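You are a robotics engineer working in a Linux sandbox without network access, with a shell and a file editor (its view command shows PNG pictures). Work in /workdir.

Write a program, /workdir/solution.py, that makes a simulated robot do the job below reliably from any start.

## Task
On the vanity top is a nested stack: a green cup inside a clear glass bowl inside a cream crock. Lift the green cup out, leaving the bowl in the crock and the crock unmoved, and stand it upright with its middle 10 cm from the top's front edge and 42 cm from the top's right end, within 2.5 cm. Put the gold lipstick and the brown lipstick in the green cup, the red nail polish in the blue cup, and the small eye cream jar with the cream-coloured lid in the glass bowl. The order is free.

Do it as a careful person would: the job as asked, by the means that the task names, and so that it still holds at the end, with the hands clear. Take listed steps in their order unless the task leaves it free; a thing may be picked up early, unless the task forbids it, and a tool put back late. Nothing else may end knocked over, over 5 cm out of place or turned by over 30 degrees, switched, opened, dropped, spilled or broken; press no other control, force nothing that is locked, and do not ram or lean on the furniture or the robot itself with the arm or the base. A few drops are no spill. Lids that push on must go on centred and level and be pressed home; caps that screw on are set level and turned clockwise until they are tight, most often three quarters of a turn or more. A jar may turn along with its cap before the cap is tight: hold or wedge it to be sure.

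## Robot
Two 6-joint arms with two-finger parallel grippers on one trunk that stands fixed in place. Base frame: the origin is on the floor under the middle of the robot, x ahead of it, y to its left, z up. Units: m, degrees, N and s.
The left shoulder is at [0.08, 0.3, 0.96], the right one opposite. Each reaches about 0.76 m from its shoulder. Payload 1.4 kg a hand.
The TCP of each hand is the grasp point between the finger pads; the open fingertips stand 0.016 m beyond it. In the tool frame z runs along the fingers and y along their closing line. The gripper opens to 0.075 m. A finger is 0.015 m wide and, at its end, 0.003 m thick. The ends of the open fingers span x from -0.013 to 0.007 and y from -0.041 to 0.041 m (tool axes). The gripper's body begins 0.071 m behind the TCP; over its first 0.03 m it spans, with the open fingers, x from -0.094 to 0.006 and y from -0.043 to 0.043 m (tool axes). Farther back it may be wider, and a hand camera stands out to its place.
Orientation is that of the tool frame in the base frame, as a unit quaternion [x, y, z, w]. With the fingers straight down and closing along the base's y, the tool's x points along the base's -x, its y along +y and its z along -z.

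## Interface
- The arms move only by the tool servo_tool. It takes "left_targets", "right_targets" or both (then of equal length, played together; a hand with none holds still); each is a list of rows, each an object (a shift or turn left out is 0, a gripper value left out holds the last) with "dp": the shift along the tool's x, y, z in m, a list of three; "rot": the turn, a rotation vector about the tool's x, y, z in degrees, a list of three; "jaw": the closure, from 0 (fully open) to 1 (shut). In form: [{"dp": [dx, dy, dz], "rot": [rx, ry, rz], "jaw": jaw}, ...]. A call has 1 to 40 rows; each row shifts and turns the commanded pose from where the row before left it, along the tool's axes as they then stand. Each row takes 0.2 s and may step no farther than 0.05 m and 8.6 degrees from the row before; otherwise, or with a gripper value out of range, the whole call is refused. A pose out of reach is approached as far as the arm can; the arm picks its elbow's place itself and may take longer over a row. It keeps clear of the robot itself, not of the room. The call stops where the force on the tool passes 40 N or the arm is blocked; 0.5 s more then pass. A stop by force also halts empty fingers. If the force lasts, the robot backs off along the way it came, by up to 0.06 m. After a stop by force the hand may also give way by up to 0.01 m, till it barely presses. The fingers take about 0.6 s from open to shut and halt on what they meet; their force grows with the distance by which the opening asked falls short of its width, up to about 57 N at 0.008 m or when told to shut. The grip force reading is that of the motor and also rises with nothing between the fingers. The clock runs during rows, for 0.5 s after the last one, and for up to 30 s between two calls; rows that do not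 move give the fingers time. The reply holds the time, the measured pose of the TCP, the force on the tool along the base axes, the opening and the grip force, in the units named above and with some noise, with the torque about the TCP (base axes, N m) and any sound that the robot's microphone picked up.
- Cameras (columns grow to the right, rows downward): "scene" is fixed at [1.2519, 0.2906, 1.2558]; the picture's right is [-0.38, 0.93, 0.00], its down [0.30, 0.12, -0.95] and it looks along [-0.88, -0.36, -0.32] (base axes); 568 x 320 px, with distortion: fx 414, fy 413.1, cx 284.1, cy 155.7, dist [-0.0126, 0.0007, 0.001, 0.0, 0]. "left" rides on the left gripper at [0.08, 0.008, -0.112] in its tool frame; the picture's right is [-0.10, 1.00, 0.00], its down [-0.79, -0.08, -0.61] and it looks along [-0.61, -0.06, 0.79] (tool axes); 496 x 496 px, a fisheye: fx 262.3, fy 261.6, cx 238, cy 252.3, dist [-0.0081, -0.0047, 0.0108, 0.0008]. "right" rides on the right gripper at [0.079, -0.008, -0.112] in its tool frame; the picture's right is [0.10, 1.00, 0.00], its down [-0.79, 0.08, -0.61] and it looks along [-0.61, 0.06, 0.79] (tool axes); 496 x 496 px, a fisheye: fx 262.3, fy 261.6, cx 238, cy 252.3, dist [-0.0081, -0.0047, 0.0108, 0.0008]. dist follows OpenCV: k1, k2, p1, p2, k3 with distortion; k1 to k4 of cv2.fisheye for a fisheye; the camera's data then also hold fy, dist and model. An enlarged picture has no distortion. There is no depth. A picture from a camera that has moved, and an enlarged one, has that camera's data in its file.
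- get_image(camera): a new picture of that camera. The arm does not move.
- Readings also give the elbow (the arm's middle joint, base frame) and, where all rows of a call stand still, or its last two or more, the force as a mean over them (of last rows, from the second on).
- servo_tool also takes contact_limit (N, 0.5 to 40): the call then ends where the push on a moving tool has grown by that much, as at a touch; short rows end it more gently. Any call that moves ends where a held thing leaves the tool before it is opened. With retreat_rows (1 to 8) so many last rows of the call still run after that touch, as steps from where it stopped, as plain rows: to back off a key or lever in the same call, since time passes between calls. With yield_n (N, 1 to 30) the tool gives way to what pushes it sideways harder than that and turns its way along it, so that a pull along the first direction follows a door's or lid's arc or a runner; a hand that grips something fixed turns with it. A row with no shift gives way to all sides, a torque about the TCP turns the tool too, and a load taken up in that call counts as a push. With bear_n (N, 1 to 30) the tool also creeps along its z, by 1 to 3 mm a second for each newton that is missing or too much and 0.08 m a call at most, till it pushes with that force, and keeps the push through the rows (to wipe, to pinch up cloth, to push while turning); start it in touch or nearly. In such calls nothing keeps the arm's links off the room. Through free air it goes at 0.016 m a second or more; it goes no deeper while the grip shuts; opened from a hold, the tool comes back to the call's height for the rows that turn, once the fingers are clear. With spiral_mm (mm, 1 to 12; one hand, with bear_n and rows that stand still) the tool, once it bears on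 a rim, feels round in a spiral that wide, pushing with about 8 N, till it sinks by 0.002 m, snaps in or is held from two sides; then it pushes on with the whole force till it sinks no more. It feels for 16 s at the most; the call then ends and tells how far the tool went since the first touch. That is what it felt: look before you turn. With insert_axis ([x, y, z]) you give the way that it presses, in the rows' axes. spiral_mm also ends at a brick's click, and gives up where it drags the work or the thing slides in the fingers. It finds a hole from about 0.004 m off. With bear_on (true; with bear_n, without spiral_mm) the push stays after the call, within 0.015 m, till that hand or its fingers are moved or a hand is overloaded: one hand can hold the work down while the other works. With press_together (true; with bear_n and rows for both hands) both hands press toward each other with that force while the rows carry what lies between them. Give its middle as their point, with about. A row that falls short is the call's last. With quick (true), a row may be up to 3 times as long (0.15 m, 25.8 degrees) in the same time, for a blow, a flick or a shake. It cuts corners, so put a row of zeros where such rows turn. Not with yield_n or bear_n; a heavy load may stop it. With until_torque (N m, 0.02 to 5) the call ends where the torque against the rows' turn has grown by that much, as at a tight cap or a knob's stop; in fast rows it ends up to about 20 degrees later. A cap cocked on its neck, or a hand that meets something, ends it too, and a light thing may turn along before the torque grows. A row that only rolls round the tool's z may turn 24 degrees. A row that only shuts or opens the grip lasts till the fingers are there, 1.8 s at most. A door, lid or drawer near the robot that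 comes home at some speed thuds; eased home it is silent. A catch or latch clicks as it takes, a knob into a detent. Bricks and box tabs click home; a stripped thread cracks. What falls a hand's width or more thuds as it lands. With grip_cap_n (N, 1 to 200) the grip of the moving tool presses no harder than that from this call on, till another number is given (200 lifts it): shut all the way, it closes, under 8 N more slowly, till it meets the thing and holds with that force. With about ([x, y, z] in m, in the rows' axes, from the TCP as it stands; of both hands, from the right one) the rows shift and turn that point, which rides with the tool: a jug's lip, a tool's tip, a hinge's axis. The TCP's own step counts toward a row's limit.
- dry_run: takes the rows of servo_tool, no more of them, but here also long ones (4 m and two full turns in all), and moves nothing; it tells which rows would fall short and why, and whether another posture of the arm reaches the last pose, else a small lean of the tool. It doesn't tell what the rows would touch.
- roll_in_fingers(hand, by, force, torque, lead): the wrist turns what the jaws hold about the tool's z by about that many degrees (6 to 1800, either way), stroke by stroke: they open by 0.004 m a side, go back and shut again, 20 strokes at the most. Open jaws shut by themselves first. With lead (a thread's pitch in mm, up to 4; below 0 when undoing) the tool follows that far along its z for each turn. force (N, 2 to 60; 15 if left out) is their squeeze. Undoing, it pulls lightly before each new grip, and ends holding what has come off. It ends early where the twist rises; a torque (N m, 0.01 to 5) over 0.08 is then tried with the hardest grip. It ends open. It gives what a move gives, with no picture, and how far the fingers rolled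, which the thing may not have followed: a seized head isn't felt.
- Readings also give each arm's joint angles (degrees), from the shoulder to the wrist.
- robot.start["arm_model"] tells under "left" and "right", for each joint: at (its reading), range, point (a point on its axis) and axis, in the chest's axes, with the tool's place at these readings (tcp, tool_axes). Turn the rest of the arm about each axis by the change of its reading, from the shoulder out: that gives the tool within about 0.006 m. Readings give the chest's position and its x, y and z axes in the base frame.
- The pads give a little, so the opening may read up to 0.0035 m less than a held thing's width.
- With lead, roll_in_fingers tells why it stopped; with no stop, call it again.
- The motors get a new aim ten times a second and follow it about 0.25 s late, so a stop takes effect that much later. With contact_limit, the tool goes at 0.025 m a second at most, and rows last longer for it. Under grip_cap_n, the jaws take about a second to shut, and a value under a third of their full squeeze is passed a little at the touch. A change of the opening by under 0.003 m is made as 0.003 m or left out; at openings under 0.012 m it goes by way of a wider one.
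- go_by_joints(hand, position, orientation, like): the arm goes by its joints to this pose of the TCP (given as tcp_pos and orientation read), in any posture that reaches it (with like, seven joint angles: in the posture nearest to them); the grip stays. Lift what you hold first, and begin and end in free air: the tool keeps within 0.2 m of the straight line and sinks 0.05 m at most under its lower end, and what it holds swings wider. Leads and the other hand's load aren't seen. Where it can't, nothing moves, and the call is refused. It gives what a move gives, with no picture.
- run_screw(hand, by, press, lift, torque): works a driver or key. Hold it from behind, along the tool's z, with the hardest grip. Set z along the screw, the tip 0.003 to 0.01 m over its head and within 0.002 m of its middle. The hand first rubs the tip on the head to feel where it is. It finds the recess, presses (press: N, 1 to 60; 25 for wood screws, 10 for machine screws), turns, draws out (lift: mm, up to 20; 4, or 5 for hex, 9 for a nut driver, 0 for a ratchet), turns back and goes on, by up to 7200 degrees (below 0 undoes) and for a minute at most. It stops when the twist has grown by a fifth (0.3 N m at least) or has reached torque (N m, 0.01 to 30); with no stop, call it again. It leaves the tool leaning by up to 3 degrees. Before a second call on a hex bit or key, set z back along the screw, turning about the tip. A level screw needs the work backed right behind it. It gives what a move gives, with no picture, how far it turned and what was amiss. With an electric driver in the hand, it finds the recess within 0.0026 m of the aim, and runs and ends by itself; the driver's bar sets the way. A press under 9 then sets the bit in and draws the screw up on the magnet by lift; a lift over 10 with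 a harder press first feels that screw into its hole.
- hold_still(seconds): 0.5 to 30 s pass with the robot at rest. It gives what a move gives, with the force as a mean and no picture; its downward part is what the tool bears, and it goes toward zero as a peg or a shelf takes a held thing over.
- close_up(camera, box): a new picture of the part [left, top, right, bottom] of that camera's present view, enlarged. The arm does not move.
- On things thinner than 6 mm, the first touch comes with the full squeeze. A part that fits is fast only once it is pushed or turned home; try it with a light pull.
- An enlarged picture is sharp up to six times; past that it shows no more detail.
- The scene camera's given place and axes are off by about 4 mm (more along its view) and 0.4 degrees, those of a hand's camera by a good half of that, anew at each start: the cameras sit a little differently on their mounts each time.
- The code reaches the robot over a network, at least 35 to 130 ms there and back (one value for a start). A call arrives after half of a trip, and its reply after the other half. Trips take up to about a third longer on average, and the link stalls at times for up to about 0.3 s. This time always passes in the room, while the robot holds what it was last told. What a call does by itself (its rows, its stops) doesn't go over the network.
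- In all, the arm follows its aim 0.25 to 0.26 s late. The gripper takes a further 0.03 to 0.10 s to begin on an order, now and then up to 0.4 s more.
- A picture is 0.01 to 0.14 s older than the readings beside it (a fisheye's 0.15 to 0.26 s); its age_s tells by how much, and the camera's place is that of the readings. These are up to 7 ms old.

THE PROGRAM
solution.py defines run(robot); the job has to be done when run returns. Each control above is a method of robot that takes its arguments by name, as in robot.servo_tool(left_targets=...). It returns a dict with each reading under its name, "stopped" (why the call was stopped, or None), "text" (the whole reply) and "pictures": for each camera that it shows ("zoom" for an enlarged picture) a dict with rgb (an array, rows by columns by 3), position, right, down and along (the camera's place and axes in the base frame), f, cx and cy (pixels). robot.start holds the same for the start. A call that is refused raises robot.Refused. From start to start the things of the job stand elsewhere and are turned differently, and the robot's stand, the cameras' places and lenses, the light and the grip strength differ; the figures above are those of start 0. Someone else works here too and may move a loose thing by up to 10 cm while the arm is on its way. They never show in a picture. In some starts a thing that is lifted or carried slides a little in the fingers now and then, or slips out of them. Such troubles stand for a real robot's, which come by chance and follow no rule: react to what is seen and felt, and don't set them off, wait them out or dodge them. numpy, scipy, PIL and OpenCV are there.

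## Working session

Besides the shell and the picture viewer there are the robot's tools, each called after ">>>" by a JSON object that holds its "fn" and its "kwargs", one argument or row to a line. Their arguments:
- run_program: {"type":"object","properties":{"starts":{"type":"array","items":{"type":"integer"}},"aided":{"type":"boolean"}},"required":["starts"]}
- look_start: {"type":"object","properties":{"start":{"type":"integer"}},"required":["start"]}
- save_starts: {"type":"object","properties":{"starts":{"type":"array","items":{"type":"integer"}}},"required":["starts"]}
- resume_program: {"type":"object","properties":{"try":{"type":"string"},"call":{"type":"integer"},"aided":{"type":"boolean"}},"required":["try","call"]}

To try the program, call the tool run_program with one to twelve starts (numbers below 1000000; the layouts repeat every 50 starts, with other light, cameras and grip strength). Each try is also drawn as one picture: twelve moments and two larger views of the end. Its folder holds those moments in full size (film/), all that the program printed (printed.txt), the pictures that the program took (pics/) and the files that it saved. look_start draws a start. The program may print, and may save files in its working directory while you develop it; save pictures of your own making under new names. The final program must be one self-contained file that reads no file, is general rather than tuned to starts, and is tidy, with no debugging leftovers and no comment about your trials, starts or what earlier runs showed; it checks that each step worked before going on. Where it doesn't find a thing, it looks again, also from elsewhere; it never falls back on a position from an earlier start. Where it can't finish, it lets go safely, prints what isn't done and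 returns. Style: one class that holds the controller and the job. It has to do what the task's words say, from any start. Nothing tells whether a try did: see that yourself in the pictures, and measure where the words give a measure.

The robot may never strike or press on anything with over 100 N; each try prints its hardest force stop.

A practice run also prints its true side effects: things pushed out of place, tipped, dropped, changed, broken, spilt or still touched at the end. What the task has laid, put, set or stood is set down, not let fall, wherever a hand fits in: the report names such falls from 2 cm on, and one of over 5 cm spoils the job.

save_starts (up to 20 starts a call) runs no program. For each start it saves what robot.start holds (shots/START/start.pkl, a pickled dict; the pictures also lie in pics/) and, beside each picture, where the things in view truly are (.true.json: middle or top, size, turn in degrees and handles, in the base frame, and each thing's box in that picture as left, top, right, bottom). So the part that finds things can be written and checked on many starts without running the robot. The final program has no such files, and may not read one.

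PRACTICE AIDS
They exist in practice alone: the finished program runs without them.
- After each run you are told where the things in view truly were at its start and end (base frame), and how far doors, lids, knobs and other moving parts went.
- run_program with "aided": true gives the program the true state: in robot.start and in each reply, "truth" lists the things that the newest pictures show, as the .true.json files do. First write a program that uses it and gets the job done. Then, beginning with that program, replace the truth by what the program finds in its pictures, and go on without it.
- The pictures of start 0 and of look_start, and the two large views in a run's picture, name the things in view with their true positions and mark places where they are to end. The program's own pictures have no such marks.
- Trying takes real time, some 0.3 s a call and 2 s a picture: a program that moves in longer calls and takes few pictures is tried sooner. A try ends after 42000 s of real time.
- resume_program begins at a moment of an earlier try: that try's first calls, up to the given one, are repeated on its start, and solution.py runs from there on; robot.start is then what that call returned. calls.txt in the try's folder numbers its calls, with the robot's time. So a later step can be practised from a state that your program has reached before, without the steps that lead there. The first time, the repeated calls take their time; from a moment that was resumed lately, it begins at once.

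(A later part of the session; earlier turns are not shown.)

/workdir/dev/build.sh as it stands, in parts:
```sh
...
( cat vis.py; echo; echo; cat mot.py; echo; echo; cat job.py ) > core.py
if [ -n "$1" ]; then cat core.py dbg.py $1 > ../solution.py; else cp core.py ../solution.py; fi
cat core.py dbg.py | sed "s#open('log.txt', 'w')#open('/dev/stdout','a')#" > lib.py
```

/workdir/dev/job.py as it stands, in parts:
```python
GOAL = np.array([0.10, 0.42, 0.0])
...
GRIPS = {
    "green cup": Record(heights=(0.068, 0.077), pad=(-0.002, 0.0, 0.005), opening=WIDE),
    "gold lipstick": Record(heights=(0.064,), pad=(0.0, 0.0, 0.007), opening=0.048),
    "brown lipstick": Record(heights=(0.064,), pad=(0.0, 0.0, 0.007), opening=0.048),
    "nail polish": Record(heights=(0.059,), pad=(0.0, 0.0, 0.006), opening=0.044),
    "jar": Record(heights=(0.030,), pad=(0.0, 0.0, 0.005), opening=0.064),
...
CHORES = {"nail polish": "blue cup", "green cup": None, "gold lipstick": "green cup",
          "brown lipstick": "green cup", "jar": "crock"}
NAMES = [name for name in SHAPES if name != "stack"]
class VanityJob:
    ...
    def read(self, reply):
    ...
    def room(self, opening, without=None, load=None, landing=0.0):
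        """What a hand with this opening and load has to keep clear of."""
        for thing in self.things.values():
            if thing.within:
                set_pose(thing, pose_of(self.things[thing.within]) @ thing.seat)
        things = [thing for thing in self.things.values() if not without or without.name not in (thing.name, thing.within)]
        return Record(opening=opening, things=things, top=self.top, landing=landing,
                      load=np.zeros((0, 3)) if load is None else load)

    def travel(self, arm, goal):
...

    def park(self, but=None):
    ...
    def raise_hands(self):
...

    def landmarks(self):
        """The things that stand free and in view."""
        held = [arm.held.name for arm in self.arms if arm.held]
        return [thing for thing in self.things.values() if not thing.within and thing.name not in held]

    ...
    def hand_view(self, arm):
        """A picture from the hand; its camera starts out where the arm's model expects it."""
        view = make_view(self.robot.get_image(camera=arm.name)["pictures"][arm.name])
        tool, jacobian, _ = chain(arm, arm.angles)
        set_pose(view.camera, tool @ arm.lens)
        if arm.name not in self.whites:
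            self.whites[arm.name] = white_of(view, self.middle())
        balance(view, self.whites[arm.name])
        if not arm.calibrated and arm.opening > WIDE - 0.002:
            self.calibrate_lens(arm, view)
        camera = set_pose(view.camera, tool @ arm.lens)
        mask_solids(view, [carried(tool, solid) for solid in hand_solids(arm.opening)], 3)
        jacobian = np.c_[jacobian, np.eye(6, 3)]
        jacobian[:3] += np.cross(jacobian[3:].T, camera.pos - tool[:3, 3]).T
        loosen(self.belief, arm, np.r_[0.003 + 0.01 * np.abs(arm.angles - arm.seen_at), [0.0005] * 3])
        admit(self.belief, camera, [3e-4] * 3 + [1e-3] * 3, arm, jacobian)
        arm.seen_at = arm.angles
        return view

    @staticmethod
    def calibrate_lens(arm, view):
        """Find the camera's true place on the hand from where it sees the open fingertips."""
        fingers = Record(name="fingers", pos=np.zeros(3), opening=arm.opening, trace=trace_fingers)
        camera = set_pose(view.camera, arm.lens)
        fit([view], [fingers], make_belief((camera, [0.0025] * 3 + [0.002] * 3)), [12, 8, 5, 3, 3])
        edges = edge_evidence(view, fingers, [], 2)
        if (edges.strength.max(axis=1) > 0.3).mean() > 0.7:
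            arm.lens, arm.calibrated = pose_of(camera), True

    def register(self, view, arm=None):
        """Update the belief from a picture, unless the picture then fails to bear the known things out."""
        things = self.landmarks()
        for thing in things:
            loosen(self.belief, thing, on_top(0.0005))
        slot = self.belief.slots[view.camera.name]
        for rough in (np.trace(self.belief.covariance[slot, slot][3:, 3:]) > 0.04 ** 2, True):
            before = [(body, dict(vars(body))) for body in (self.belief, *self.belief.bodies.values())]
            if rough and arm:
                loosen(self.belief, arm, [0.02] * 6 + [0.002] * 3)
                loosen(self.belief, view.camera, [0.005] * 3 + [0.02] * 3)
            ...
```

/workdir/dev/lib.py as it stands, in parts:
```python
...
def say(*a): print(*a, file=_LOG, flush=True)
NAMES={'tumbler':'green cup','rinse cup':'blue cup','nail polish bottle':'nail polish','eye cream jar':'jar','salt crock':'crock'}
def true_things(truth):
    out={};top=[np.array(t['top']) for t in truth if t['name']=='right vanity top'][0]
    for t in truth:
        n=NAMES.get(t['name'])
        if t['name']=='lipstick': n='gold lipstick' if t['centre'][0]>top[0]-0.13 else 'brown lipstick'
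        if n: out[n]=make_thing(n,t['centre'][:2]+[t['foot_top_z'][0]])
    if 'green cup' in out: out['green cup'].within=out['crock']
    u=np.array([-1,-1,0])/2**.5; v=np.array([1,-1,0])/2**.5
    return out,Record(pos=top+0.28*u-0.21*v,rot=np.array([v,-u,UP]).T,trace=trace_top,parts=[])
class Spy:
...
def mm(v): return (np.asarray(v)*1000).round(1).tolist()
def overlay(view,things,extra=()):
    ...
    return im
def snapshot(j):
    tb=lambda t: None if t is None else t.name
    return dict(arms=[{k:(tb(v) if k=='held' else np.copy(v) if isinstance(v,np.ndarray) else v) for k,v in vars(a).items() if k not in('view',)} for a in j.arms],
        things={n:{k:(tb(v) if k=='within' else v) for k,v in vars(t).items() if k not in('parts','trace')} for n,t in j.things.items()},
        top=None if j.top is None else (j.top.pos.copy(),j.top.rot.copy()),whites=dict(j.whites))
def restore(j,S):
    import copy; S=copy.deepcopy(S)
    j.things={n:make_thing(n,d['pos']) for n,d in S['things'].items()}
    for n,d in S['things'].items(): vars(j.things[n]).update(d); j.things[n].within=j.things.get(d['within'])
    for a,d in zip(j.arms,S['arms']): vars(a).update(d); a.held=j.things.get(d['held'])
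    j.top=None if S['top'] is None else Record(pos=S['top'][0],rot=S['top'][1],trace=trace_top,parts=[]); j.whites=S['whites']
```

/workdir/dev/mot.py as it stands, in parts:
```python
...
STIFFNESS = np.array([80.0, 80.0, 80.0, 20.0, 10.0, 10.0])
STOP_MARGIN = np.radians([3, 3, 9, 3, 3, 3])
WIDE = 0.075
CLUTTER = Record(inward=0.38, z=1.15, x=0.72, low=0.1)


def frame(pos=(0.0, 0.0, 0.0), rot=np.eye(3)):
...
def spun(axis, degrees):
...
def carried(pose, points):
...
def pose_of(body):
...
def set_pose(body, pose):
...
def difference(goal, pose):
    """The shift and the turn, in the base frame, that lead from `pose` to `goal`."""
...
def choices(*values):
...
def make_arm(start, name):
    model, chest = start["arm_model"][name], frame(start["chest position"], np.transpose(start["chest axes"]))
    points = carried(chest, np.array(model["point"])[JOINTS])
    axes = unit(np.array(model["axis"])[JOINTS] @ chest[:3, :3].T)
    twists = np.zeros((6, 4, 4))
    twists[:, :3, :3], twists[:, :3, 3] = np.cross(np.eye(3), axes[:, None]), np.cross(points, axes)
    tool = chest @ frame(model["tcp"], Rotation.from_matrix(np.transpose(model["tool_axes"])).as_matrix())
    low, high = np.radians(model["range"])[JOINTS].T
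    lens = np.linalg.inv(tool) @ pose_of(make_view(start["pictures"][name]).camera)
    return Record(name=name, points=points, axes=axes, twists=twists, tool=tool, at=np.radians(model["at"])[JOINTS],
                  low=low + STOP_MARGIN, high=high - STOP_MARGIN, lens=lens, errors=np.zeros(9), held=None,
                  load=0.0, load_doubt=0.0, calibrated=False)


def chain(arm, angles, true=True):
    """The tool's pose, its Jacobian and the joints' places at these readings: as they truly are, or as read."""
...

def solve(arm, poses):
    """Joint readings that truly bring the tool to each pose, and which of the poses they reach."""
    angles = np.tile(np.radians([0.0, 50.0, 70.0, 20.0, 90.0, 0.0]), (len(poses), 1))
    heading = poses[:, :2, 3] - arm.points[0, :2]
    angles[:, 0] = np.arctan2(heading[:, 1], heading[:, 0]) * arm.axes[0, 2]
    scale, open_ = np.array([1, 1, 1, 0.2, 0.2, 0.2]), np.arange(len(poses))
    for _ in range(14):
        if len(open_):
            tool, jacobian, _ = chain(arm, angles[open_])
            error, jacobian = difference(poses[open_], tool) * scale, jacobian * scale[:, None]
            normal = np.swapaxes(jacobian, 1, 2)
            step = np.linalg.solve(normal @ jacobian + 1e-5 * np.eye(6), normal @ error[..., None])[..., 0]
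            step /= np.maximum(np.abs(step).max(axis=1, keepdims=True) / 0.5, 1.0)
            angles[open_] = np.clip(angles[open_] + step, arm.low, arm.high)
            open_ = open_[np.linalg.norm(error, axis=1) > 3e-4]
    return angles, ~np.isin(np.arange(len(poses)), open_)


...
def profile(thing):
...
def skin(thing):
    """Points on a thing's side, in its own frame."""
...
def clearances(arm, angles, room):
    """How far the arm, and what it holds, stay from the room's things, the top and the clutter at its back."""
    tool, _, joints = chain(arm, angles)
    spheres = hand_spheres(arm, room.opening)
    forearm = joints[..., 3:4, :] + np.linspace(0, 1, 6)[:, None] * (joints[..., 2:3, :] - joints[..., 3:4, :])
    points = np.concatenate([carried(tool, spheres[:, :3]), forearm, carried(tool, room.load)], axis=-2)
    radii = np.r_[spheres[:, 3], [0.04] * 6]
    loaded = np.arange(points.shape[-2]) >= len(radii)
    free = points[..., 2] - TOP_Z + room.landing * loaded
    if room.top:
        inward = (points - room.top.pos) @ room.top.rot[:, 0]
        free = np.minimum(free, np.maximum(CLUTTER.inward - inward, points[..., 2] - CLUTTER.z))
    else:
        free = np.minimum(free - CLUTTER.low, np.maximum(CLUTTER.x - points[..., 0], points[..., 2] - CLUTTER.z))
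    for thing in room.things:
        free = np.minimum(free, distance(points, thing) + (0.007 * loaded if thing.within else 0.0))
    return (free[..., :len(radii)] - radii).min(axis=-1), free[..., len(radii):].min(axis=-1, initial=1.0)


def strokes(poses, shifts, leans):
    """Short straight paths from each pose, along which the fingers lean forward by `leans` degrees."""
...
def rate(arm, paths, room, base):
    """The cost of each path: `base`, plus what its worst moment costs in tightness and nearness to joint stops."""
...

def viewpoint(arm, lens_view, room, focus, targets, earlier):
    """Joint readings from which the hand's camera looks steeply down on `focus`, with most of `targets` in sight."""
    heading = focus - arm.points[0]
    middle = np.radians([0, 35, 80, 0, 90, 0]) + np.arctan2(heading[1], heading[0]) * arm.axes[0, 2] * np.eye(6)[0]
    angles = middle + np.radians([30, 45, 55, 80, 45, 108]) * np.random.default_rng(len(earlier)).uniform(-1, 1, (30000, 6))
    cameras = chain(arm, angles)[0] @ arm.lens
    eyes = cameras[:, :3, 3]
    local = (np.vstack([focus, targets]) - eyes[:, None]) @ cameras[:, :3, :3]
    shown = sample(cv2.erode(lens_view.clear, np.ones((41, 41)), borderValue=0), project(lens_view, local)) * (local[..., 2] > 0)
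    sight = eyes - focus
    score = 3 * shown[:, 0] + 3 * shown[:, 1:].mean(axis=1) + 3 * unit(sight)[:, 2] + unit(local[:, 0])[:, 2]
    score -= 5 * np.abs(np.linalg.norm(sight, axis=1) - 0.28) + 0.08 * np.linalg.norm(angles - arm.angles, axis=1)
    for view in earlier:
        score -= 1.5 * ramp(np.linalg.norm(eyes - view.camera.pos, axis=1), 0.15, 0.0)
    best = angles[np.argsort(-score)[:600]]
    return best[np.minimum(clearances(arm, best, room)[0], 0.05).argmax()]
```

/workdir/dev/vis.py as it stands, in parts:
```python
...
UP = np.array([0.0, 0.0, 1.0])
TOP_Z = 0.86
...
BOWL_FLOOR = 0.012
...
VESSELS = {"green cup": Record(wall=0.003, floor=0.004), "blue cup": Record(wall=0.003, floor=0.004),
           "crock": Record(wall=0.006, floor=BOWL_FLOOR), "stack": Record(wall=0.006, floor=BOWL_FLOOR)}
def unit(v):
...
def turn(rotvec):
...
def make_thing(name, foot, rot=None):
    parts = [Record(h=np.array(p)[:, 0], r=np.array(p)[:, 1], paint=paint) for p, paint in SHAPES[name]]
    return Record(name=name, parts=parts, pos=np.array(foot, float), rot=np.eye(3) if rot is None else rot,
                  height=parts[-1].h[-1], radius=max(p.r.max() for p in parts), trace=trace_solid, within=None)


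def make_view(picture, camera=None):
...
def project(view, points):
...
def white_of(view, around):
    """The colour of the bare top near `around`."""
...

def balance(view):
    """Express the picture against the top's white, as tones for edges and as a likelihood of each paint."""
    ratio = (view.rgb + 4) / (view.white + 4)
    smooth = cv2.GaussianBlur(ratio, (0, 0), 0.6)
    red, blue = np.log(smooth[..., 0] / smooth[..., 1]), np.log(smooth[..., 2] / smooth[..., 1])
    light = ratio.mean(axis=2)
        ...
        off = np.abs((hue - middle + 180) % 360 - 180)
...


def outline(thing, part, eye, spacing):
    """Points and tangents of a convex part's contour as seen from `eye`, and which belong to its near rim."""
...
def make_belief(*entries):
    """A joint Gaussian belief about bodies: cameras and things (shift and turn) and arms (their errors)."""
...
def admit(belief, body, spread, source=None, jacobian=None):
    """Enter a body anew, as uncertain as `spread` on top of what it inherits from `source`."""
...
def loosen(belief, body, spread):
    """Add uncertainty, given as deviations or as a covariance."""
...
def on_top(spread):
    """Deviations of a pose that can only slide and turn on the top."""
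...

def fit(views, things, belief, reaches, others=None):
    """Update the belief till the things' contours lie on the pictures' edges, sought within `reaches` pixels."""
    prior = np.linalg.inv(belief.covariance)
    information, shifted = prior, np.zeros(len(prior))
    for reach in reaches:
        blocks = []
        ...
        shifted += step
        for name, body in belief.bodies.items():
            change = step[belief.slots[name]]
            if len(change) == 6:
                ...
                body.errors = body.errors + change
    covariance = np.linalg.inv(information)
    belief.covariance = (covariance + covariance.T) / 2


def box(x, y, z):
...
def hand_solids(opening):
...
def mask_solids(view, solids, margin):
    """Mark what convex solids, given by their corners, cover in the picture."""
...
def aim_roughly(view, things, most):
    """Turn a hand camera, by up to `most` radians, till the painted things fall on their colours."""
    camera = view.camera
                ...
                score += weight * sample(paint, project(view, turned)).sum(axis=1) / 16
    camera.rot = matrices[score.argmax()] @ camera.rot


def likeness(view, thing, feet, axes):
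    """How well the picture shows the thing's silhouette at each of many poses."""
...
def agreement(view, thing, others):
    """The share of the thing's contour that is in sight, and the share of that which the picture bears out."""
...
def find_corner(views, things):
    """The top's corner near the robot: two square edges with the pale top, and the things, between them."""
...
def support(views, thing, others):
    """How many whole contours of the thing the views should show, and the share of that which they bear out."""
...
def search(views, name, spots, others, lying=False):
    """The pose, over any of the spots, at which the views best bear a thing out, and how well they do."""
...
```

```bash
cd /workdir/dev && python - <<'EOF'
def cut(s,a,b,new):
    i=s.index(a); j=s.index(b,i) if b else len(s); return s[:i]+new+s[j:]
s=open('vis.py').read()
s=s.replace('''def fit(views, things, belief, reaches, others=None):
    """Update the belief till the things' contours lie on the pictures' edges, sought within `reaches` pixels."""
    prior = np.linalg.inv(belief.covariance)
    information, shifted = prior, np.zeros(len(prior))
''','''def shift(belief, step):
    for name, body in belief.bodies.items():
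        change = step[belief.slots[name]]
        if len(change) == 6:
            body.pos, body.rot = body.pos + change[:3], turn(change[3:]) @ body.rot
        else:
            body.errors = body.errors + change


def fit(views, things, belief, reaches, others=None, first_turn=None):
    """Update the belief till the things' contours lie on the pictures' edges, sought within `reaches` pixels."""
    prior = np.linalg.inv(belief.covariance)
    information, shifted = prior, np.zeros(len(prior))
    if first_turn is not None:
        shifted[belief.slots[views[0].camera.name]][3:] = first_turn
        shift(belief, shifted)
''')
s=cut(s,"        for name, body in belief.bodies.items():\n            change","    covariance = np.linalg.inv(information)","        shift(belief, step)\n")
s=s.replace('''"""Turn a hand camera, by up to `most` radians, till the painted things fall on their colours."""''','''"""The turn of a hand camera, of up to `most` radians, that makes the painted things fall on their colours."""''')
s=s.replace("    camera.rot = matrices[score.argmax()] @ camera.rot\n","    return camera.rot @ turns[score.argmax()]\n")
s=s.replace('''def balance(view):''','def balance(view, white):').replace("(view.white + 4)","(white + 4)")
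s=s.replace("within=None)","within=None, lost=False)")
open('vis.py','w').write(s)
m=open('mot.py').read()
m=m.replace('''def solve(arm''','''def tool_of(arm):
    return chain(arm, arm.angles)[0]


def sag(arm, angles):
    """How far each joint has to lead for each newton that the hand carries."""
    return chain(arm, angles)[1][..., 2, :] / STIFFNESS


def parked(arm):
    side = np.sign(arm.points[0, 1])
    return solve(arm, (frame([0.34, 0.39 * side, 1.07]) @ spun(2, 10.0 * side) @ spun(1, 148.0))[None])[0][0]


def solve(arm''')
m=m.replace("WIDE = 0.075\n","WIDE = 0.075\nWORK_AREA = np.array([(0.28, -0.36, TOP_Z), (0.88, 0.36, TOP_Z)])\n")
m=m.replace("def viewpoint(arm, lens_view, room,","def viewpoint(arm, room,").replace("lens_view","arm.lens_view")
m=m.replace('''    lens = np.linalg.inv(tool) @ pose_of(make_view(start["pictures"][name]).camera)
''','''    lens_view = make_view(start["pictures"][name])
    lens = np.linalg.inv(tool) @ pose_of(lens_view.camera)
    set_pose(lens_view.camera, frame())
    mask_solids(lens_view, [carried(np.linalg.inv(lens), solid) for solid in hand_solids(WIDE)], 3)
''').replace("calibrated=False)","calibrated=False, lens_view=lens_view)")
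m=m.replace("    return best[np.minimum(clearances(arm, best, room)[0], 0.05).argmax()]","    return best[np.minimum(clearances(arm, best, Record(**{**vars(room), \"floor\": TOP_Z + 0.09}))[0], 0.05).argmax()]")
m=m.replace("free = points[..., 2] - TOP_Z + room.landing * loaded","free = points[..., 2] - room.floor + room.landing * loaded")
open('mot.py','w').write(m)

j=open('job.py').read()
j=j.replace("top=self.top, landing=landing,","top=self.top, floor=TOP_Z, landing=landing,")
j=cut(j,"    def landmarks","    @staticmethod\n    def calibrate_lens",'''    def loose_things(self):
        """The things that rest in the open, rather than in a hand or in the vessel that they are meant for."""
        held = [arm.held.name for arm in self.arms if arm.held]
        return [thing for thing in self.things.values() if not thing.within and thing.name not in held]

    def landmarks(self, but=None):
        return [thing for thing in self.loose_things() if not thing.lost and thing.name != but]

    def missing(self):
        return [name for name in NAMES if name not in self.things or self.things[name].lost]

    def middle(self):
        return np.mean([thing.pos for thing in self.loose_things()] or WORK_AREA, axis=0) * [1, 1, 0] + TOP_Z * UP

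    def scene_view(self):
        """A picture from the fixed camera, enlarged about the things once any is known."""
        if self.things:
            whole = make_view(self.robot.start["pictures"]["scene"], self.scene)
            margin = 0.16 if self.missing() else 0.06
            around = box((-margin, margin), (-margin, margin), (0.0, 0.1))
            spots = project(whole, np.vstack([thing.pos + around for thing in self.things.values()]))
            corners = np.clip([spots.min(axis=0), spots.max(axis=0)], 0, whole.clear.shape[::-1]).astype(int)
            picture = self.robot.close_up(camera="scene", box=corners.ravel().tolist())["pictures"]["zoom"]
        else:
            picture = self.robot.get_image(camera="scene")["pictures"]["scene"]
        view = make_view(picture, self.scene)
        balance(view, white_of(view, self.middle()))
        self.register(view)
        return view

    def hand_view(self, arm):
        """A picture from the hand, without the hand itself; its camera is where the arm's model expects it."""
        view = make_view(self.robot.get_image(camera=arm.name)["pictures"][arm.name])
        tool = tool_of(arm)
        set_pose(view.camera, tool @ arm.lens)
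        balance(view, self.whites.setdefault(arm.name, white_of(view, self.middle())))
        if not arm.calibrated and arm.opening > WIDE - 0.002:
            self.calibrate_lens(arm, view)
        mask_solids(view, [carried(tool @ arm.lens @ np.linalg.inv(arm.lens), solid) for solid in hand_solids(arm.opening)], 3)
        self.expect(arm, view, np.r_[0.003 + 0.01 * np.abs(arm.angles - arm.seen_at), [0.0005] * 3])
        arm.seen_at = arm.angles
        return view

    def expect(self, arm, view, drift):
        """Enter a hand's camera in the belief, tied to its arm's errors, which may have drifted this far."""
        tool, jacobian, _ = chain(arm, arm.angles)
        camera = set_pose(view.camera, tool @ arm.lens)
        jacobian = np.c_[jacobian, np.eye(6, 3)]
        jacobian[:3] += np.cross(jacobian[3:].T, camera.pos - tool[:3, 3]).T
        loosen(self.belief, arm, drift)
        admit(self.belief, camera, [3e-4] * 3 + [1e-3] * 3, arm, jacobian)

''')
j=j.replace("tool @ arm.lens @ np.linalg.inv(arm.lens)","tool")
j=j.replace('''            self.calibrate_lens(arm, view)
''','''            self.calibrate_lens(arm, view)
            set_pose(view.camera, tool @ arm.lens)
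''')
j=cut(j,"    def register",None,'''    def register(self, view, roughly=False, needed=()):
        """Update the belief from a picture, unless the picture then fails to bear the things out."""
        things = self.landmarks()
        for thing in things:
            loosen(self.belief, thing, on_top(0.0005))
        before = [(body, dict(vars(body))) for body in (self.belief, *self.belief.bodies.values())]
        fit([view], things, self.belief, [24] * roughly + [16, 10, 6, 4, 3],
            first_turn=aim_roughly(view, things, 0.17) if roughly else None)
        found = {thing.name: agreement(view, thing, self.landmarks(thing.name)) for thing in things}
        seen, borne = np.reshape(list(found.values()), (-1, 2)).T
        view.found = found
        if seen @ borne >= 0.45 * seen.sum() and all(found[t.name][0] > 0.15 and found[t.name][1] > 0.45 for t in needed):
            return True
        for body, state in before:
            vars(body).update(state)
        return False

    def look(self, arm, *needed):
        """Look from the hand at close quarters; the `needed` things have to be about where they are expected."""
        view = self.hand_view(arm)
        if arm.held:
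            self.check_hold(arm, view)
        for thing in needed:
            loosen(self.belief, thing, on_top(0.003))
        if not self.register(view, needed=needed) and needed:
            raise RuntimeError(f"the {needed[0].name} is not where it was")
        return view

    def check_hold(self, arm, view):
        """Find how the held thing lies in the fingers, then leave it out of the picture."""
        tool, grasp, others = tool_of(arm), arm.grasp, self.landmarks()
        pad = carried(tool, np.array([GRIPS[arm.held.name].pad]))[0]
        start = tool @ grasp.seat
        slide, pivot = choices(np.arange(-0.02, 0.0101, 0.002), np.arange(-36, 37, 3))
        slid = frame(pad) @ frame(rot=tool[:3, :3]) @ spun(1, pivot) @ frame(rot=tool[:3, :3].T) @ frame(-pad) @ start @ frame(slide[:, None] * UP)
        best = None
        for pose in (start, slid[likeness(view, arm.held, slid[:, :3, 3], slid[:, :3, 2]).argmax()]):
            thing = make_thing(arm.held.name, pose[:3, 3], pose[:3, :3])
            modes = np.kron(np.eye(2), tool[:3, :3])
            modes[:3, 3:] = np.cross(tool[:3, :3].T, thing.pos - pad).T
            spread = modes @ np.diag([0.002, 0.0007, 0.002, 0.015, 0.05, 0.015]) ** 2 @ modes.T
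            fit([view], [thing], make_belief((thing, spread)), [12, 8, 5, 3, 3], others + [thing])
            seen, borne = agreement(view, thing, others)
            if seen > 0.25 and borne > (best[0] + 0.15 if best else 0.4):
                best = borne, pose_of(thing)
        view.hold = best and best[0]
        if best:
            grasp.seat = np.linalg.inv(tool) @ best[1]
        set_pose(arm.held, tool @ grasp.seat)
        mask_solids(view, [carried(pose_of(arm.held), skin(arm.held))], 4)

    def overview(self, arm, focus, earlier):
        """Look down on `focus` from a place that differs from those of the earlier views."""
        targets = [thing.pos + 0.03 * UP for thing in self.loose_things()] or list(WORK_AREA)
        if not self.top:
            targets += list(self.middle() + box([-0.22, -0.1], [-0.15, 0.0, 0.2], [0.0]))
        self.park(but=arm)
        if not arm.calibrated:
            self.jaws(arm, WIDE)
        self.travel(arm, viewpoint(arm, self.room(WIDE), focus, np.array(targets), earlier))
        known = arm.name in self.whites
        view = self.hand_view(arm)
        if not (known and self.register(view)):
            self.expect(arm, view, [0.02] * 6 + [0.002] * 3)
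            if not self.register(view, roughly=True) and len(self.landmarks()) > 2:
                return None
        return view

    def spots(self):
        """A grid over the part of the top where the things may be."""
        if self.top:
            return carried(pose_of(self.top), box(np.arange(0.02, CLUTTER.inward, 0.004), np.arange(0.02, 0.62, 0.004), [0.0]))
        return box(*(np.arange(low, high + 1e-6, 0.004) for low, high in WORK_AREA.T))

    def enter(self, thing, spread):
        self.things[thing.name] = thing
        admit(self.belief, thing, on_top(spread))

    def account(self, views, least):
        """Doubt the things that the views contradict, and seek those that are missing."""
        for thing in self.landmarks():
            seen, borne = np.transpose([agreement(view, thing, self.landmarks(thing.name)) for view in views])
            thing.lost = seen.sum() > 0.5 and not np.any((seen > 0.3) & (borne > 0.5))
        sought = self.missing()
        if "green cup" in sought:
            stack = search(views, "stack", self.spots(), [t for t in self.landmarks() if t.name != "crock"])
            if stack.score > least:
                self.enter(make_thing("crock", stack.thing.pos), 0.02)
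                self.enter(make_thing("green cup", stack.thing.pos + BOWL_FLOOR * UP), 0.02)
        for lying in (False, True) if self.top else (False,):
            for name in self.missing():
                found = search(views, name, self.spots(), self.landmarks(), lying)
                if found.score > least:
                    self.enter(found.thing, 0.02)
        if self.missing() != sought:
            fit(views, self.landmarks(), self.belief, [5, 3, 3])

    def find_top(self, views):
        top = find_corner(views, self.landmarks())
        if top:
            fit(views, [top], make_belief((top, [0.01, 0.01, 1e-4, 1e-4, 1e-4, 0.05])), [10, 6, 4, 3], self.landmarks())
            self.top = top
            admit(self.belief, top, [0.01, 0.01, 1e-4, 1e-4, 1e-4, 0.03])
            fit(views, [top], self.belief, [4, 3], self.landmarks())

    def first_survey(self):
        self.account([self.scene_view()], 0.55)
        views = [self.scene_view()]
        self.account(views, 0.6)
        for k in range(6):
            view = self.overview(self.arms[1 - k % 2], self.middle(), views)
            views += [view] if view else []
            if not self.top:
                self.find_top(views[1:])
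            self.account(views, 0.55)
            if k and self.top and not self.missing():
                return

    def survey(self, arm, focus):
        """Look the top over, from ever new places for as long as a thing is missing."""
        views = []
        for k in range(5):
            if k == 1:
                self.park()
                views.append(self.scene_view())
            else:
                view = self.overview(arm, focus, views)
                views += [view] if view else []
            if views:
                self.account(views, 0.55)
                if not self.missing():
                    break
            focus = self.things[self.missing()[0]].pos if self.missing() else focus
        return views

    # Planning

    def destination(self, thing):
        vessel = self.things.get(CHORES[thing.name])
        return vessel.pos + VESSELS[vessel.name].floor * UP if vessel else self.top.pos + self.top.rot @ GOAL

    def plan_release(self, arm, thing, hold):
        """The cheapest way down to the thing's destination with this hold (the tool's pose in the thing's frame)."""
        vessel, spot = self.things.get(CHORES[thing.name]), self.destination(thing)
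        ahead = unit(np.cross(hold[:3, 1], UP))
        hold = frame(rot=[ahead, np.cross(UP, ahead), UP]) @ hold
        outward = spot - arm.points[0]
        shared = list(CHORES.values()).count(CHORES[thing.name]) > 1
        offsets = np.array([(0.012, 0, 0), (-0.012, 0, 0), (0.008, 0.009, 0), (0.008, -0.009, 0), (-0.008, 0.009, 0),
                            (-0.008, -0.009, 0)] if shared else [(0, 0, 0), (0.005, 0, 0)] if vessel else [(0, 0, 0)])
        swing, tilt, lean, drop, k = choices(
            (-30, -15, 0, 15, 30), (-14, -7, 0, 7, 14) if vessel else (0, 3), (0, 12),
            (0.003, 0.009, 0.015, 0.022, 0.03) if vessel else (0.002,), range(len(offsets)))
        lift = drop + profile(thing)[1][0] * np.abs(np.sin(np.radians(tilt)))
        heading = spun(2, np.degrees(np.arctan2(outward[1], outward[0])) + swing)
        poses = frame(spot + lift[:, None] * UP) @ heading @ frame(offsets[k]) @ spun(1, -tilt) @ hold
        rise = vessel.height - VESSELS[vessel.name].floor + 0.016 - drop if vessel else 0.03 + drop
        paths = strokes(poses, rise[:, None] * UP, lean)
        base = (swing / 40) ** 2 + (tilt / (9 if vessel else 2)) ** 2 + (lean / 12) ** 2 + (drop / 0.012) ** 2 + 3 * (drop > 0.017)
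        width = 2 * np.interp(hold[2, 3], *profile(thing))
        room = self.room(min(width + 0.007, WIDE), thing, carried(np.linalg.inv(hold), skin(thing)), 0.02)
        cost = rate(arm, paths, room, base)
        best = cost.argmin()
        return Record(cost=cost[best], path=frame(-spot) @ paths[best], note=(swing[best], tilt[best], lean[best], drop[best], offsets[k[best]]))

    def plan_grasp(self, thing):
        """The arm, the way in and the way up that suit both the picking up and the setting down."""
        grip = GRIPS[thing.name]
        rims = [other.pos[2] + other.height for other in self.landmarks(thing.name)
                if np.linalg.norm((other.pos - thing.pos)[:2]) < other.radius]
        rise = max(rims, default=thing.pos[2] + 0.01) - thing.pos[2] + 0.016
        spin, lean = choices(np.arange(0, 360, 5), (0, 10))
        options = []
        for arm in self.arms:
            for pitch, height in zip(*choices(np.arange(10, 81, 4), grip.heights)):
                hold = frame(height * UP) @ spun(1, 180.0 - pitch) @ frame(-np.array(grip.pad))
                poses = pose_of(thing) @ spun(2, spin) @ hold
                inward, upward = strokes(poses, -0.05 * poses[:, :3, 2], 0 * lean), strokes(poses, rise * UP, lean)
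                outward = unit((thing.pos - arm.points[0]) * [1, 1, 0])
                facing = np.cross(poses[:, :3, 1], UP) @ outward
                base = np.where(facing > 0.5, (pitch / 55) ** 2 + (lean / 10) ** 2 + 4 * (1 - facing), np.inf)
                cost = rate(arm, inward, self.room(grip.opening, thing), base)
                load = carried(np.linalg.inv(hold), skin(thing))
                cost = rate(arm, upward, self.room(2 * thing.radius, thing, load, 0.02), cost)
                best = cost.argmin()
                options.append(Record(cost=cost[best], arm=arm, hold=hold, inward=frame(-thing.pos) @ inward[best],
                                      upward=frame(-thing.pos) @ upward[best], note=(pitch, height, np.degrees(np.arccos(facing[best])).round(), lean[best])))
        chosen, least = None, np.inf
        for option in sorted(options, key=lambda option: option.cost):
            if option.cost + 1 < least:
                option.release = self.plan_release(option.arm, thing, option.hold)
                if option.cost + option.release.cost < least:
                    chosen, least = option, option.cost + option.release.cost
        if chosen is None:
            raise RuntimeError(f"no way to carry the {thing.name}")
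        return chosen

    # Handling

    def pick(self, thing):
        plan, grip = self.plan_grasp(thing), GRIPS[thing.name]
        arm = plan.arm
        self.park(but=arm)
        self.jaws(arm, grip.opening)
        self.travel(arm, solve(arm, frame(thing.pos) @ plan.inward[-1:])[0][0])
        self.look(arm, thing)
        self.slide(arm, frame(thing.pos) @ plan.inward[[3, 2]])
        self.look(arm, thing)
        self.settle(arm, frame(thing.pos) @ plan.inward[2])
        self.slide(arm, frame(thing.pos) @ plan.inward[[1, 0]], 0.005)
        self.settle(arm, frame(thing.pos) @ plan.inward[0])
        self.jaws(arm, 0.0)
        width = 2 * np.interp(plan.hold[2, 3], *profile(thing))
        if abs(arm.opening + 0.001 - width) > 0.005:
            raise RuntimeError(f"the fingers missed the {thing.name}")
        seat = np.linalg.inv(tool_of(arm)) @ pose_of(thing)
        arm.held, arm.grasp, arm.load, arm.load_doubt = thing, Record(seat=seat, width=arm.opening), 0.0, 4.0
        loosen(self.belief, arm, [0.005] * 6 + [0.0] * 3)
        upward = frame(thing.pos) @ plan.upward
        self.slide(arm, upward[1:3])
        self.slide(arm, upward[3:])
        self.settle(arm, upward[-1], 0.004)
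        self.look(arm)
        return arm

    def put(self, arm):
        thing = arm.held
        vessel = self.things.get(CHORES[thing.name])
        needed = [vessel] if vessel else []
        plan = self.plan_release(arm, thing, np.linalg.inv(arm.grasp.seat))
        if not np.isfinite(plan.cost):
            raise RuntimeError(f"no way to set the {thing.name} down")
        self.travel(arm, solve(arm, frame(self.destination(thing)) @ plan.path[-1:])[0][0])
        self.look(arm, *needed)
        plan = self.plan_release(arm, thing, np.linalg.inv(arm.grasp.seat))
        if not np.isfinite(plan.cost):
            raise RuntimeError(f"no way to set the {thing.name} down")
        self.settle(arm, frame(self.destination(thing)) @ plan.path[-1], 0.002)
        self.slide(arm, frame(self.destination(thing)) @ plan.path[[3, 2]])
        self.look(arm, *needed)
        self.settle(arm, frame(self.destination(thing)) @ plan.path[2], 0.002)
        self.slide(arm, frame(self.destination(thing)) @ plan.path[[1, 0]], 0.005)
        self.settle(arm, frame(self.destination(thing)) @ plan.path[0], 0.002)
        if not vessel:
            arm.load = arm.load_doubt = 0.0
            self.slide(arm, frame(self.destination(thing) - 0.004 * UP) @ plan.path[:1], 0.002)
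        foot = (tool_of(arm) @ arm.grasp.seat)[:3, 3]
        set_pose(thing, frame([foot[0], foot[1], self.destination(thing)[2]]))
        arm.held, arm.load, arm.load_doubt = None, 0.0, 0.0
        self.jaws(arm, min(arm.opening + 0.009, WIDE))
        if vessel:
            thing.within, thing.seat = vessel.name, np.linalg.inv(pose_of(vessel)) @ pose_of(thing)
            self.slide(arm, frame(self.destination(thing)) @ plan.path[1:4])
            loosen(self.belief, vessel, on_top(0.003))
        else:
            self.enter(thing, 0.006)
            tool = tool_of(arm)
            self.slide(arm, strokes(tool[None], -0.06 * tool[:3, 2], [0.0])[0, 1:])
''')
open('job.py','w').write(j)

d=open('dbg.py').read()
d=d.replace("NAMES={'tumbler'","TN={'tumbler'").replace("n=NAMES.get","n=TN.get").replace("    if 'green cup' in out: out['green cup'].within=out['crock']\n","").replace("Record(pos=top+0.28","Record(name='top',pos=top+0.28")
d=cut(d,"def snapshot",None,'''import copy
def strip(o):
    if isinstance(o,Record) and hasattr(o,'trace'): o.trace=o.trace if isinstance(o.trace,str) else o.trace.__name__
def snapshot(j):
    S={k:v for k,v in vars(j).items() if k not in('robot','known')}
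    keep=[a.lens_view for a in j.arms]
    for a in j.arms: a.lens_view=None
    S=copy.deepcopy(S)
    for a,l in zip(j.arms,keep): a.lens_view=l
    for b in list(S['belief'].bodies.values())+list(S['things'].values())+[S['top']]: strip(b)
    return S
def restore(j,S):
    keep=[a.lens_view for a in j.arms]; vars(j).update(copy.deepcopy(S))
    for a,l in zip(j.arms,keep): a.lens_view=l
    for b in list(j.belief.bodies.values())+list(j.things.values())+[j.top]:
        if isinstance(getattr(b,'trace',None),str): b.trace=globals()[b.trace]
''')
open('dbg.py','w').write(d)
EOF
cat > x0.py <<'EOF'
_SN=[]
class Dbg(VanityJob):
    k=0
    def drive(s,arm,path,pace=0.025):
        a0=arm.angles.copy(); super().drive(arm,path,pace)
        t=tool_of(arm); e=difference(t,chain(arm,path[-1])[0])
        say('  drive',s.robot.n,arm.name[0],'err(tool)',mm(e[:3]@t[:3,:3]),'dq',np.degrees(path[-1]-a0).round(1).tolist(),'eq',np.degrees(arm.angles-path[-1]).round(2).tolist(),'load',round(float(arm.load),2),'F',s.robot.last[arm.name+'_wrist_force'])
    def jaws(s,arm,o):
        super().jaws(arm,o); say('  jaws',s.robot.n,round(o,4),'->',arm.opening,s.robot.last[arm.name+'_grasp_force'])
    def settle(s,arm,pose,tolerance=0.0012):
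        n=s.robot.n; super().settle(arm,pose,tolerance); t=tool_of(arm); e=difference(t,pose)
        say(' settle',s.robot.n-n,mm(e[:3]@t[:3,:3]),np.degrees(e[3:]).round(1))
    def hand_view(s,arm):
        _SN.append((s.k+1,arm.name,s.robot.n,snapshot(s))); l=arm.lens; v=super().hand_view(arm); v.arm=arm; v.before=tool_of(arm)
        if l is not arm.lens: say(' lens',arm.name,mm((arm.lens-l)[:3,3]))
        return v
    def scene_view(s):
        _SN.append((s.k+1,'scene',s.robot.n,snapshot(s))); return super().scene_view()
    def register(s,v,roughly=False,needed=()):
        ok=super().register(v,roughly,needed); s.k+=1; arm=getattr(v,'arm',None); ex=()
        F=' '.join(f'{n[:5]}:{a:.1f}/{b:.2f}' for n,(a,b) in v.found.items() if a>0.1)
        say('look',s.k,'call',s.robot.n,arm.name if arm else 'scene','ROUGH' if roughly else '','ok' if ok else 'FAIL',F,[(x.name,mm(x.pos[:2])) for x in needed],*(('jump',mm(difference(tool_of(arm),v.before)[:3])) if arm else ()))
        if arm and arm.held:
            h=arm.grasp.seat; pad=np.linalg.inv(h)@np.r_[GRIPS[arm.held.name].pad,1]
            say('   hold',getattr(v,'hold',None),'pad',mm([np.hypot(*pad[:2]),pad[2]]),'pitch',np.degrees(np.arctan2(-h[0,2],-h[2,2])).round(1),'y',mm(h[1,3]),'centre',mm((tool_of(arm)@h)[:3,3]+(tool_of(arm)@h)[:3,2]*{'nail polish':.018,'jar':.018,'green cup':.048}.get(arm.held.name,.033)),'w',arm.opening)
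            ex=np.vstack([project(v,outline(arm.held,p,v.camera.pos,0.004)[0]) for p in arm.held.parts])
        if s.robot.truth:
            new=[(x['name'][:9],x['centre'],x['tilt']) for x in s.robot.truth if (x['name'] in TN or x['name'] in('lipstick','glass blending bowl')) and (x['name'],x['centre']) not in s.known]
            if new: say('   truth',new)
            s.known+=[(x['name'],x.get('centre')) for x in s.robot.truth]
        cv2.imwrite(f'v{s.k:02d}.jpg',overlay(v,s.landmarks()+([s.top] if s.top else []),ex)[...,::-1]); return ok
    def account(s,views,*a):
        t=time.time(); b=dict(s.things); super().account(views,*a)
        new=[(n,mm(x.pos),round(float(x.rot[2,2]),1),np.round(support(views,x,s.landmarks(n)),2).tolist()) for n,x in s.things.items() if b.get(n) is not x]
        if new or s.missing(): say('account',len(views),new,'missing',s.missing(),round(time.time()-t,1),'s')
    def plan_grasp(s,thing,*a):
        t=time.time(); p=super().plan_grasp(thing,*a); say('PLAN',thing.name,p.arm.name,round(p.cost,1),np.array(p.note),round(p.release.cost,1),np.hstack(p.release.note),round(time.time()-t,1),'s'); return p
    def state(s): say('MAP',{n[:5]:mm(t.pos[:2]) for n,t in s.things.items()},'goal',s.top and mm((s.top.pos+s.top.rot@GOAL)[:2]))
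EOF
cat > x1.py <<'EOF'
def run(robot):
    j=Dbg(Spy(robot)); j.known=[(x['name'],x.get('centre')) for x in robot.start.get('truth',[])]
    try:
        j.raise_hands(); j.first_survey(); j.state()
        for n in CHORES:
            arm=j.pick(j.things[n]); j.put(arm); j.survey(arm,j.destination(j.things[n])+0.06*UP); j.state()
        j.park()
    except Exception: say(traceback.format_exc())
    pickle.dump((robot.start,_DATA,_SN),open('log.pkl','wb'))
EOF
sed -i 's#cat core.py dbg.py $1#cat core.py dbg.py x0.py $1#' build.sh; ./build.sh x1.py; cat > d1.py <<'EOF'
from lib import *
from util import load,show
import sys,json,glob
class R:
    def __init__(s,st): s.start=st
    def get_image(s,camera): return s.start
bad=0
for s in range(*map(int,sys.argv[1:])):
    st=load(s); j=VanityJob(R(st)); T,top=true_things(json.load(open(glob.glob(f'/workdir/shots/{s}/pics/*scene.true.json')[0]))['things'])
    t=time.time(); v=j.scene_view(); j.account([v],0.55)
    print(s,' '.join(f"{n[:5]}:{np.linalg.norm(x.pos-T[n].pos)*1000:.0f}/{support([v],x,j.landmarks(n))[1]:.2f}" if n in T else n[:5]+':?' for n,x in j.things.items()),'MISSING',[m[:5] for m in j.missing()],round(time.time()-t,1))
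EOF
python d1.py 0 50
```

```text
0 crock:15/0.90 green:14/0.97 blue :27/0.97 nail :21/1.00 gold :14/0.95 brown:21/0.90 jar:16/0.98 MISSING [] 1.0
1 crock:6/0.87 green:5/0.91 blue :8/1.00 nail :4/1.00 gold :5/0.89 brown:5/0.97 jar:4/0.93 MISSING [] 1.0
2 crock:18/0.89 green:17/0.94 blue :30/1.00 nail :22/1.00 gold :13/1.00 brown:22/0.95 jar:17/0.99 MISSING [] 0.9
3 crock:14/0.96 green:12/0.93 blue :16/1.00 nail :13/1.00 gold :13/1.00 brown:15/1.00 jar:110/0.81 MISSING [] 0.9
4 crock:19/0.81 green:19/0.96 blue :31/1.00 nail :25/1.00 gold :19/1.00 brown:2/0.95 jar:21/1.00 MISSING [] 0.9
5 crock:12/0.87 green:12/1.00 blue :14/1.00 nail :19/0.93 gold :11/1.00 brown:14/1.00 jar:419/0.83 MISSING [] 0.9
6 crock:8/0.90 green:6/0.99 blue :15/0.97 nail :11/0.95 gold :8/0.96 brown:10/1.00 jar:8/1.00 MISSING [] 1.0
7 crock:23/0.83 green:23/0.97 blue :38/0.96 nail :30/1.00 gold :5/0.79 brown:43/0.76 jar:45/0.73 MISSING [] 0.9
8 crock:13/0.90 green:12/1.00 blue :20/0.97 nail :18/1.00 gold :15/0.77 brown:14/0.73 jar:52/0.80 MISSING [] 0.9
9 crock:15/0.82 green:15/0.89 blue :23/1.00 nail :20/1.00 gold :15/0.99 brown:19/1.00 jar:405/0.71 MISSING [] 1.0
10 crock:15/0.92 green:14/0.94 blue :28/0.94 nail :21/1.00 gold :21/0.96 brown:21/0.98 jar:23/0.87 MISSING [] 0.9
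11 crock:12/0.85 green:12/0.85 blue :19/1.00 nail :14/1.00 gold :12/1.00 brown:13/0.94 jar:11/0.99 MISSING [] 0.9
12 crock:14/0.84 green:12/0.90 blue :23/1.00 nail :20/1.00 gold :18/1.00 brown:19/0.98 jar:16/1.00 MISSING [] 0.9
13 blue :15/0.96 crock:25/0.63 nail :14/0.83 gold :12/0.72 brown:28/1.00 jar:13/1.00 MISSING ['green'] 1.1
14 crock:7/0.85 green:6/1.00 blue :11/1.00 nail :12/1.00 gold :7/0.99 brown:10/1.00 jar:421/0.78 MISSING [] 0.9
15 crock:8/0.89 green:4/0.89 blue :10/1.00 nail :6/0.95 gold :7/1.00 brown:8/0.87 jar:386/0.87 MISSING [] 0.9
16 crock:9/0.90 green:5/0.93 blue :15/1.00 nail :3/0.91 gold :9/1.00 brown:14/1.00 jar:104/0.81 MISSING [] 0.9
17 crock:2/0.90 green:3/0.96 blue :5/0.97 nail :4/1.00 gold :4/1.00 brown:1/1.00 jar:2/1.00 MISSING [] 1.0
18 crock:18/0.78 green:17/1.00 blue :21/1.00 nail :22/1.00 gold :16/1.00 brown:22/1.00 jar:19/1.00 MISSING [] 0.9
19 crock:16/0.90 green:13/0.94 blue :23/1.00 nail :19/1.00 gold :13/1.00 brown:5/0.88 jar:17/0.98 MISSING [] 0.9
20 crock:17/0.94 green:16/1.00 blue :28/1.00 nail :22/1.00 gold :13/0.95 brown:21/1.00 jar:16/1.00 MISSING [] 0.9
21 crock:17/0.69 green:4/0.87 blue :6/1.00 nail :9/1.00 gold :4/0.91 brown:6/1.00 jar:447/0.76 MISSING [] 0.9
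22 crock:5/0.88 green:9/0.93 blue :5/1.00 nail :9/1.00 gold :6/1.00 brown:6/1.00 jar:405/0.86 MISSING [] 0.9
23 crock:11/0.85 green:11/0.92 blue :18/1.00 nail :14/1.00 gold :13/1.00 brown:15/1.00 jar:411/0.83 MISSING [] 0.9
24 crock:12/0.93 green:8/1.00 blue :13/1.00 nail :7/1.00 gold :9/0.97 brown:10/1.00 jar:448/0.81 MISSING [] 0.9
25 crock:14/0.86 green:14/1.00 blue :15/0.97 nail :14/0.83 gold :13/0.96 brown:12/0.88 jar:389/0.68 MISSING [] 0.8
26 crock:18/0.85 green:14/0.97 blue :28/1.00 nail :20/1.00 gold :14/0.95 brown:2/1.00 jar:17/0.99 MISSING [] 0.9
27 crock:5/0.80 green:1/0.96 blue :4/1.00 nail :8/1.00 gold :2/1.00 brown:6/1.00 jar:386/0.76 MISSING [] 0.9
28 crock:19/0.85 green:18/1.00 blue :28/1.00 nail :25/1.00 gold :18/1.00 brown:24/1.00 jar:392/0.77 MISSING [] 0.9
29 crock:14/0.89 green:15/0.91 blue :33/0.93 nail :21/1.00 gold :13/0.89 brown:24/0.73 jar:15/1.00 MISSING [] 0.9
30 crock:13/0.86 green:18/0.93 blue :15/1.00 nail :12/1.00 gold :9/0.96 brown:14/0.95 jar:13/1.00 MISSING [] 0.9
31 crock:10/0.95 green:9/1.00 blue :14/1.00 nail :12/1.00 gold :9/1.00 brown:12/0.92 jar:11/1.00 MISSING [] 0.9
32 crock:13/0.90 green:14/1.00 blue :20/0.97 nail :17/1.00 gold :14/0.95 brown:18/1.00 jar:14/1.00 MISSING [] 0.9
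33 crock:9/0.88 green:6/0.94 blue :7/1.00 nail :9/0.95 gold :9/0.94 brown:10/1.00 jar:8/0.96 MISSING [] 0.9
34 crock:9/0.87 green:7/0.97 blue :22/0.97 nail :13/1.00 gold :5/0.96 brown:11/1.00 jar:9/1.00 MISSING [] 0.9
35 crock:1/0.96 green:3/0.91 blue :10/0.94 nail :5/0.94 gold :3/1.00 brown:3/0.89 jar:3/0.96 MISSING [] 0.9
36 crock:8/0.86 green:7/0.94 blue :21/1.00 nail :16/0.89 gold :9/1.00 brown:14/0.76 jar:9/0.90 MISSING [] 0.9
37 crock:16/0.63 green:3/0.89 blue :8/1.00 nail :5/1.00 gold :5/1.00 brown:21/0.90 jar:5/0.98 MISSING [] 0.9
38 crock:3/0.86 green:4/0.96 blue :7/1.00 nail :5/1.00 gold :3/1.00 brown:6/1.00 jar:4/0.99 MISSING [] 0.9
39 crock:5/0.87 green:3/0.90 blue :8/1.00 gold :5/1.00 brown:7/1.00 jar:63/0.67 MISSING ['nail '] 0.8
40 crock:16/0.91 green:17/1.00 blue :25/1.00 nail :18/1.00 gold :16/1.00 brown:19/1.00 jar:408/0.81 MISSING [] 0.9
41 crock:11/0.92 green:9/0.96 blue :20/0.99 nail :12/1.00 gold :7/0.99 brown:13/1.00 jar:9/1.00 MISSING [] 0.9
42 crock:5/0.85 green:8/0.89 blue :6/1.00 nail :5/0.92 gold :4/1.00 brown:4/1.00 jar:460/0.77 MISSING [] 0.9
43 crock:21/0.89 green:16/0.95 blue :32/0.90 nail :24/1.00 gold :21/0.97 brown:24/0.99 jar:21/0.95 MISSING [] 0.9
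44 crock:17/0.93 green:16/0.92 blue :22/1.00 nail :23/0.92 gold :15/1.00 brown:20/1.00 jar:437/0.92 MISSING [] 0.9
45 crock:9/0.90 green:3/0.96 blue :13/1.00 nail :3/0.91 gold :5/1.00 brown:9/1.00 jar:415/0.67 MISSING [] 0.9
46 crock:22/0.94 green:21/1.00 blue :27/0.92 nail :24/0.97 gold :30/0.94 brown:26/0.92 jar:22/0.89 MISSING [] 0.9
47 crock:3/0.81 green:4/1.00 blue :4/1.00 nail :5/0.95 gold :3/0.90 brown:5/1.00 jar:416/0.91 MISSING [] 0.9
48 crock:20/0.87 green:19/1.00 blue :34/0.93 nail :29/0.90 gold :4/0.76 brown:339/0.67 jar:42/0.77 MISSING [] 0.9
49 crock:14/0.91 green:8/0.96 blue :19/1.00 nail :15/1.00 gold :9/0.94 brown:15/1.00 jar:392/0.84 MISSING [] 0.9
```

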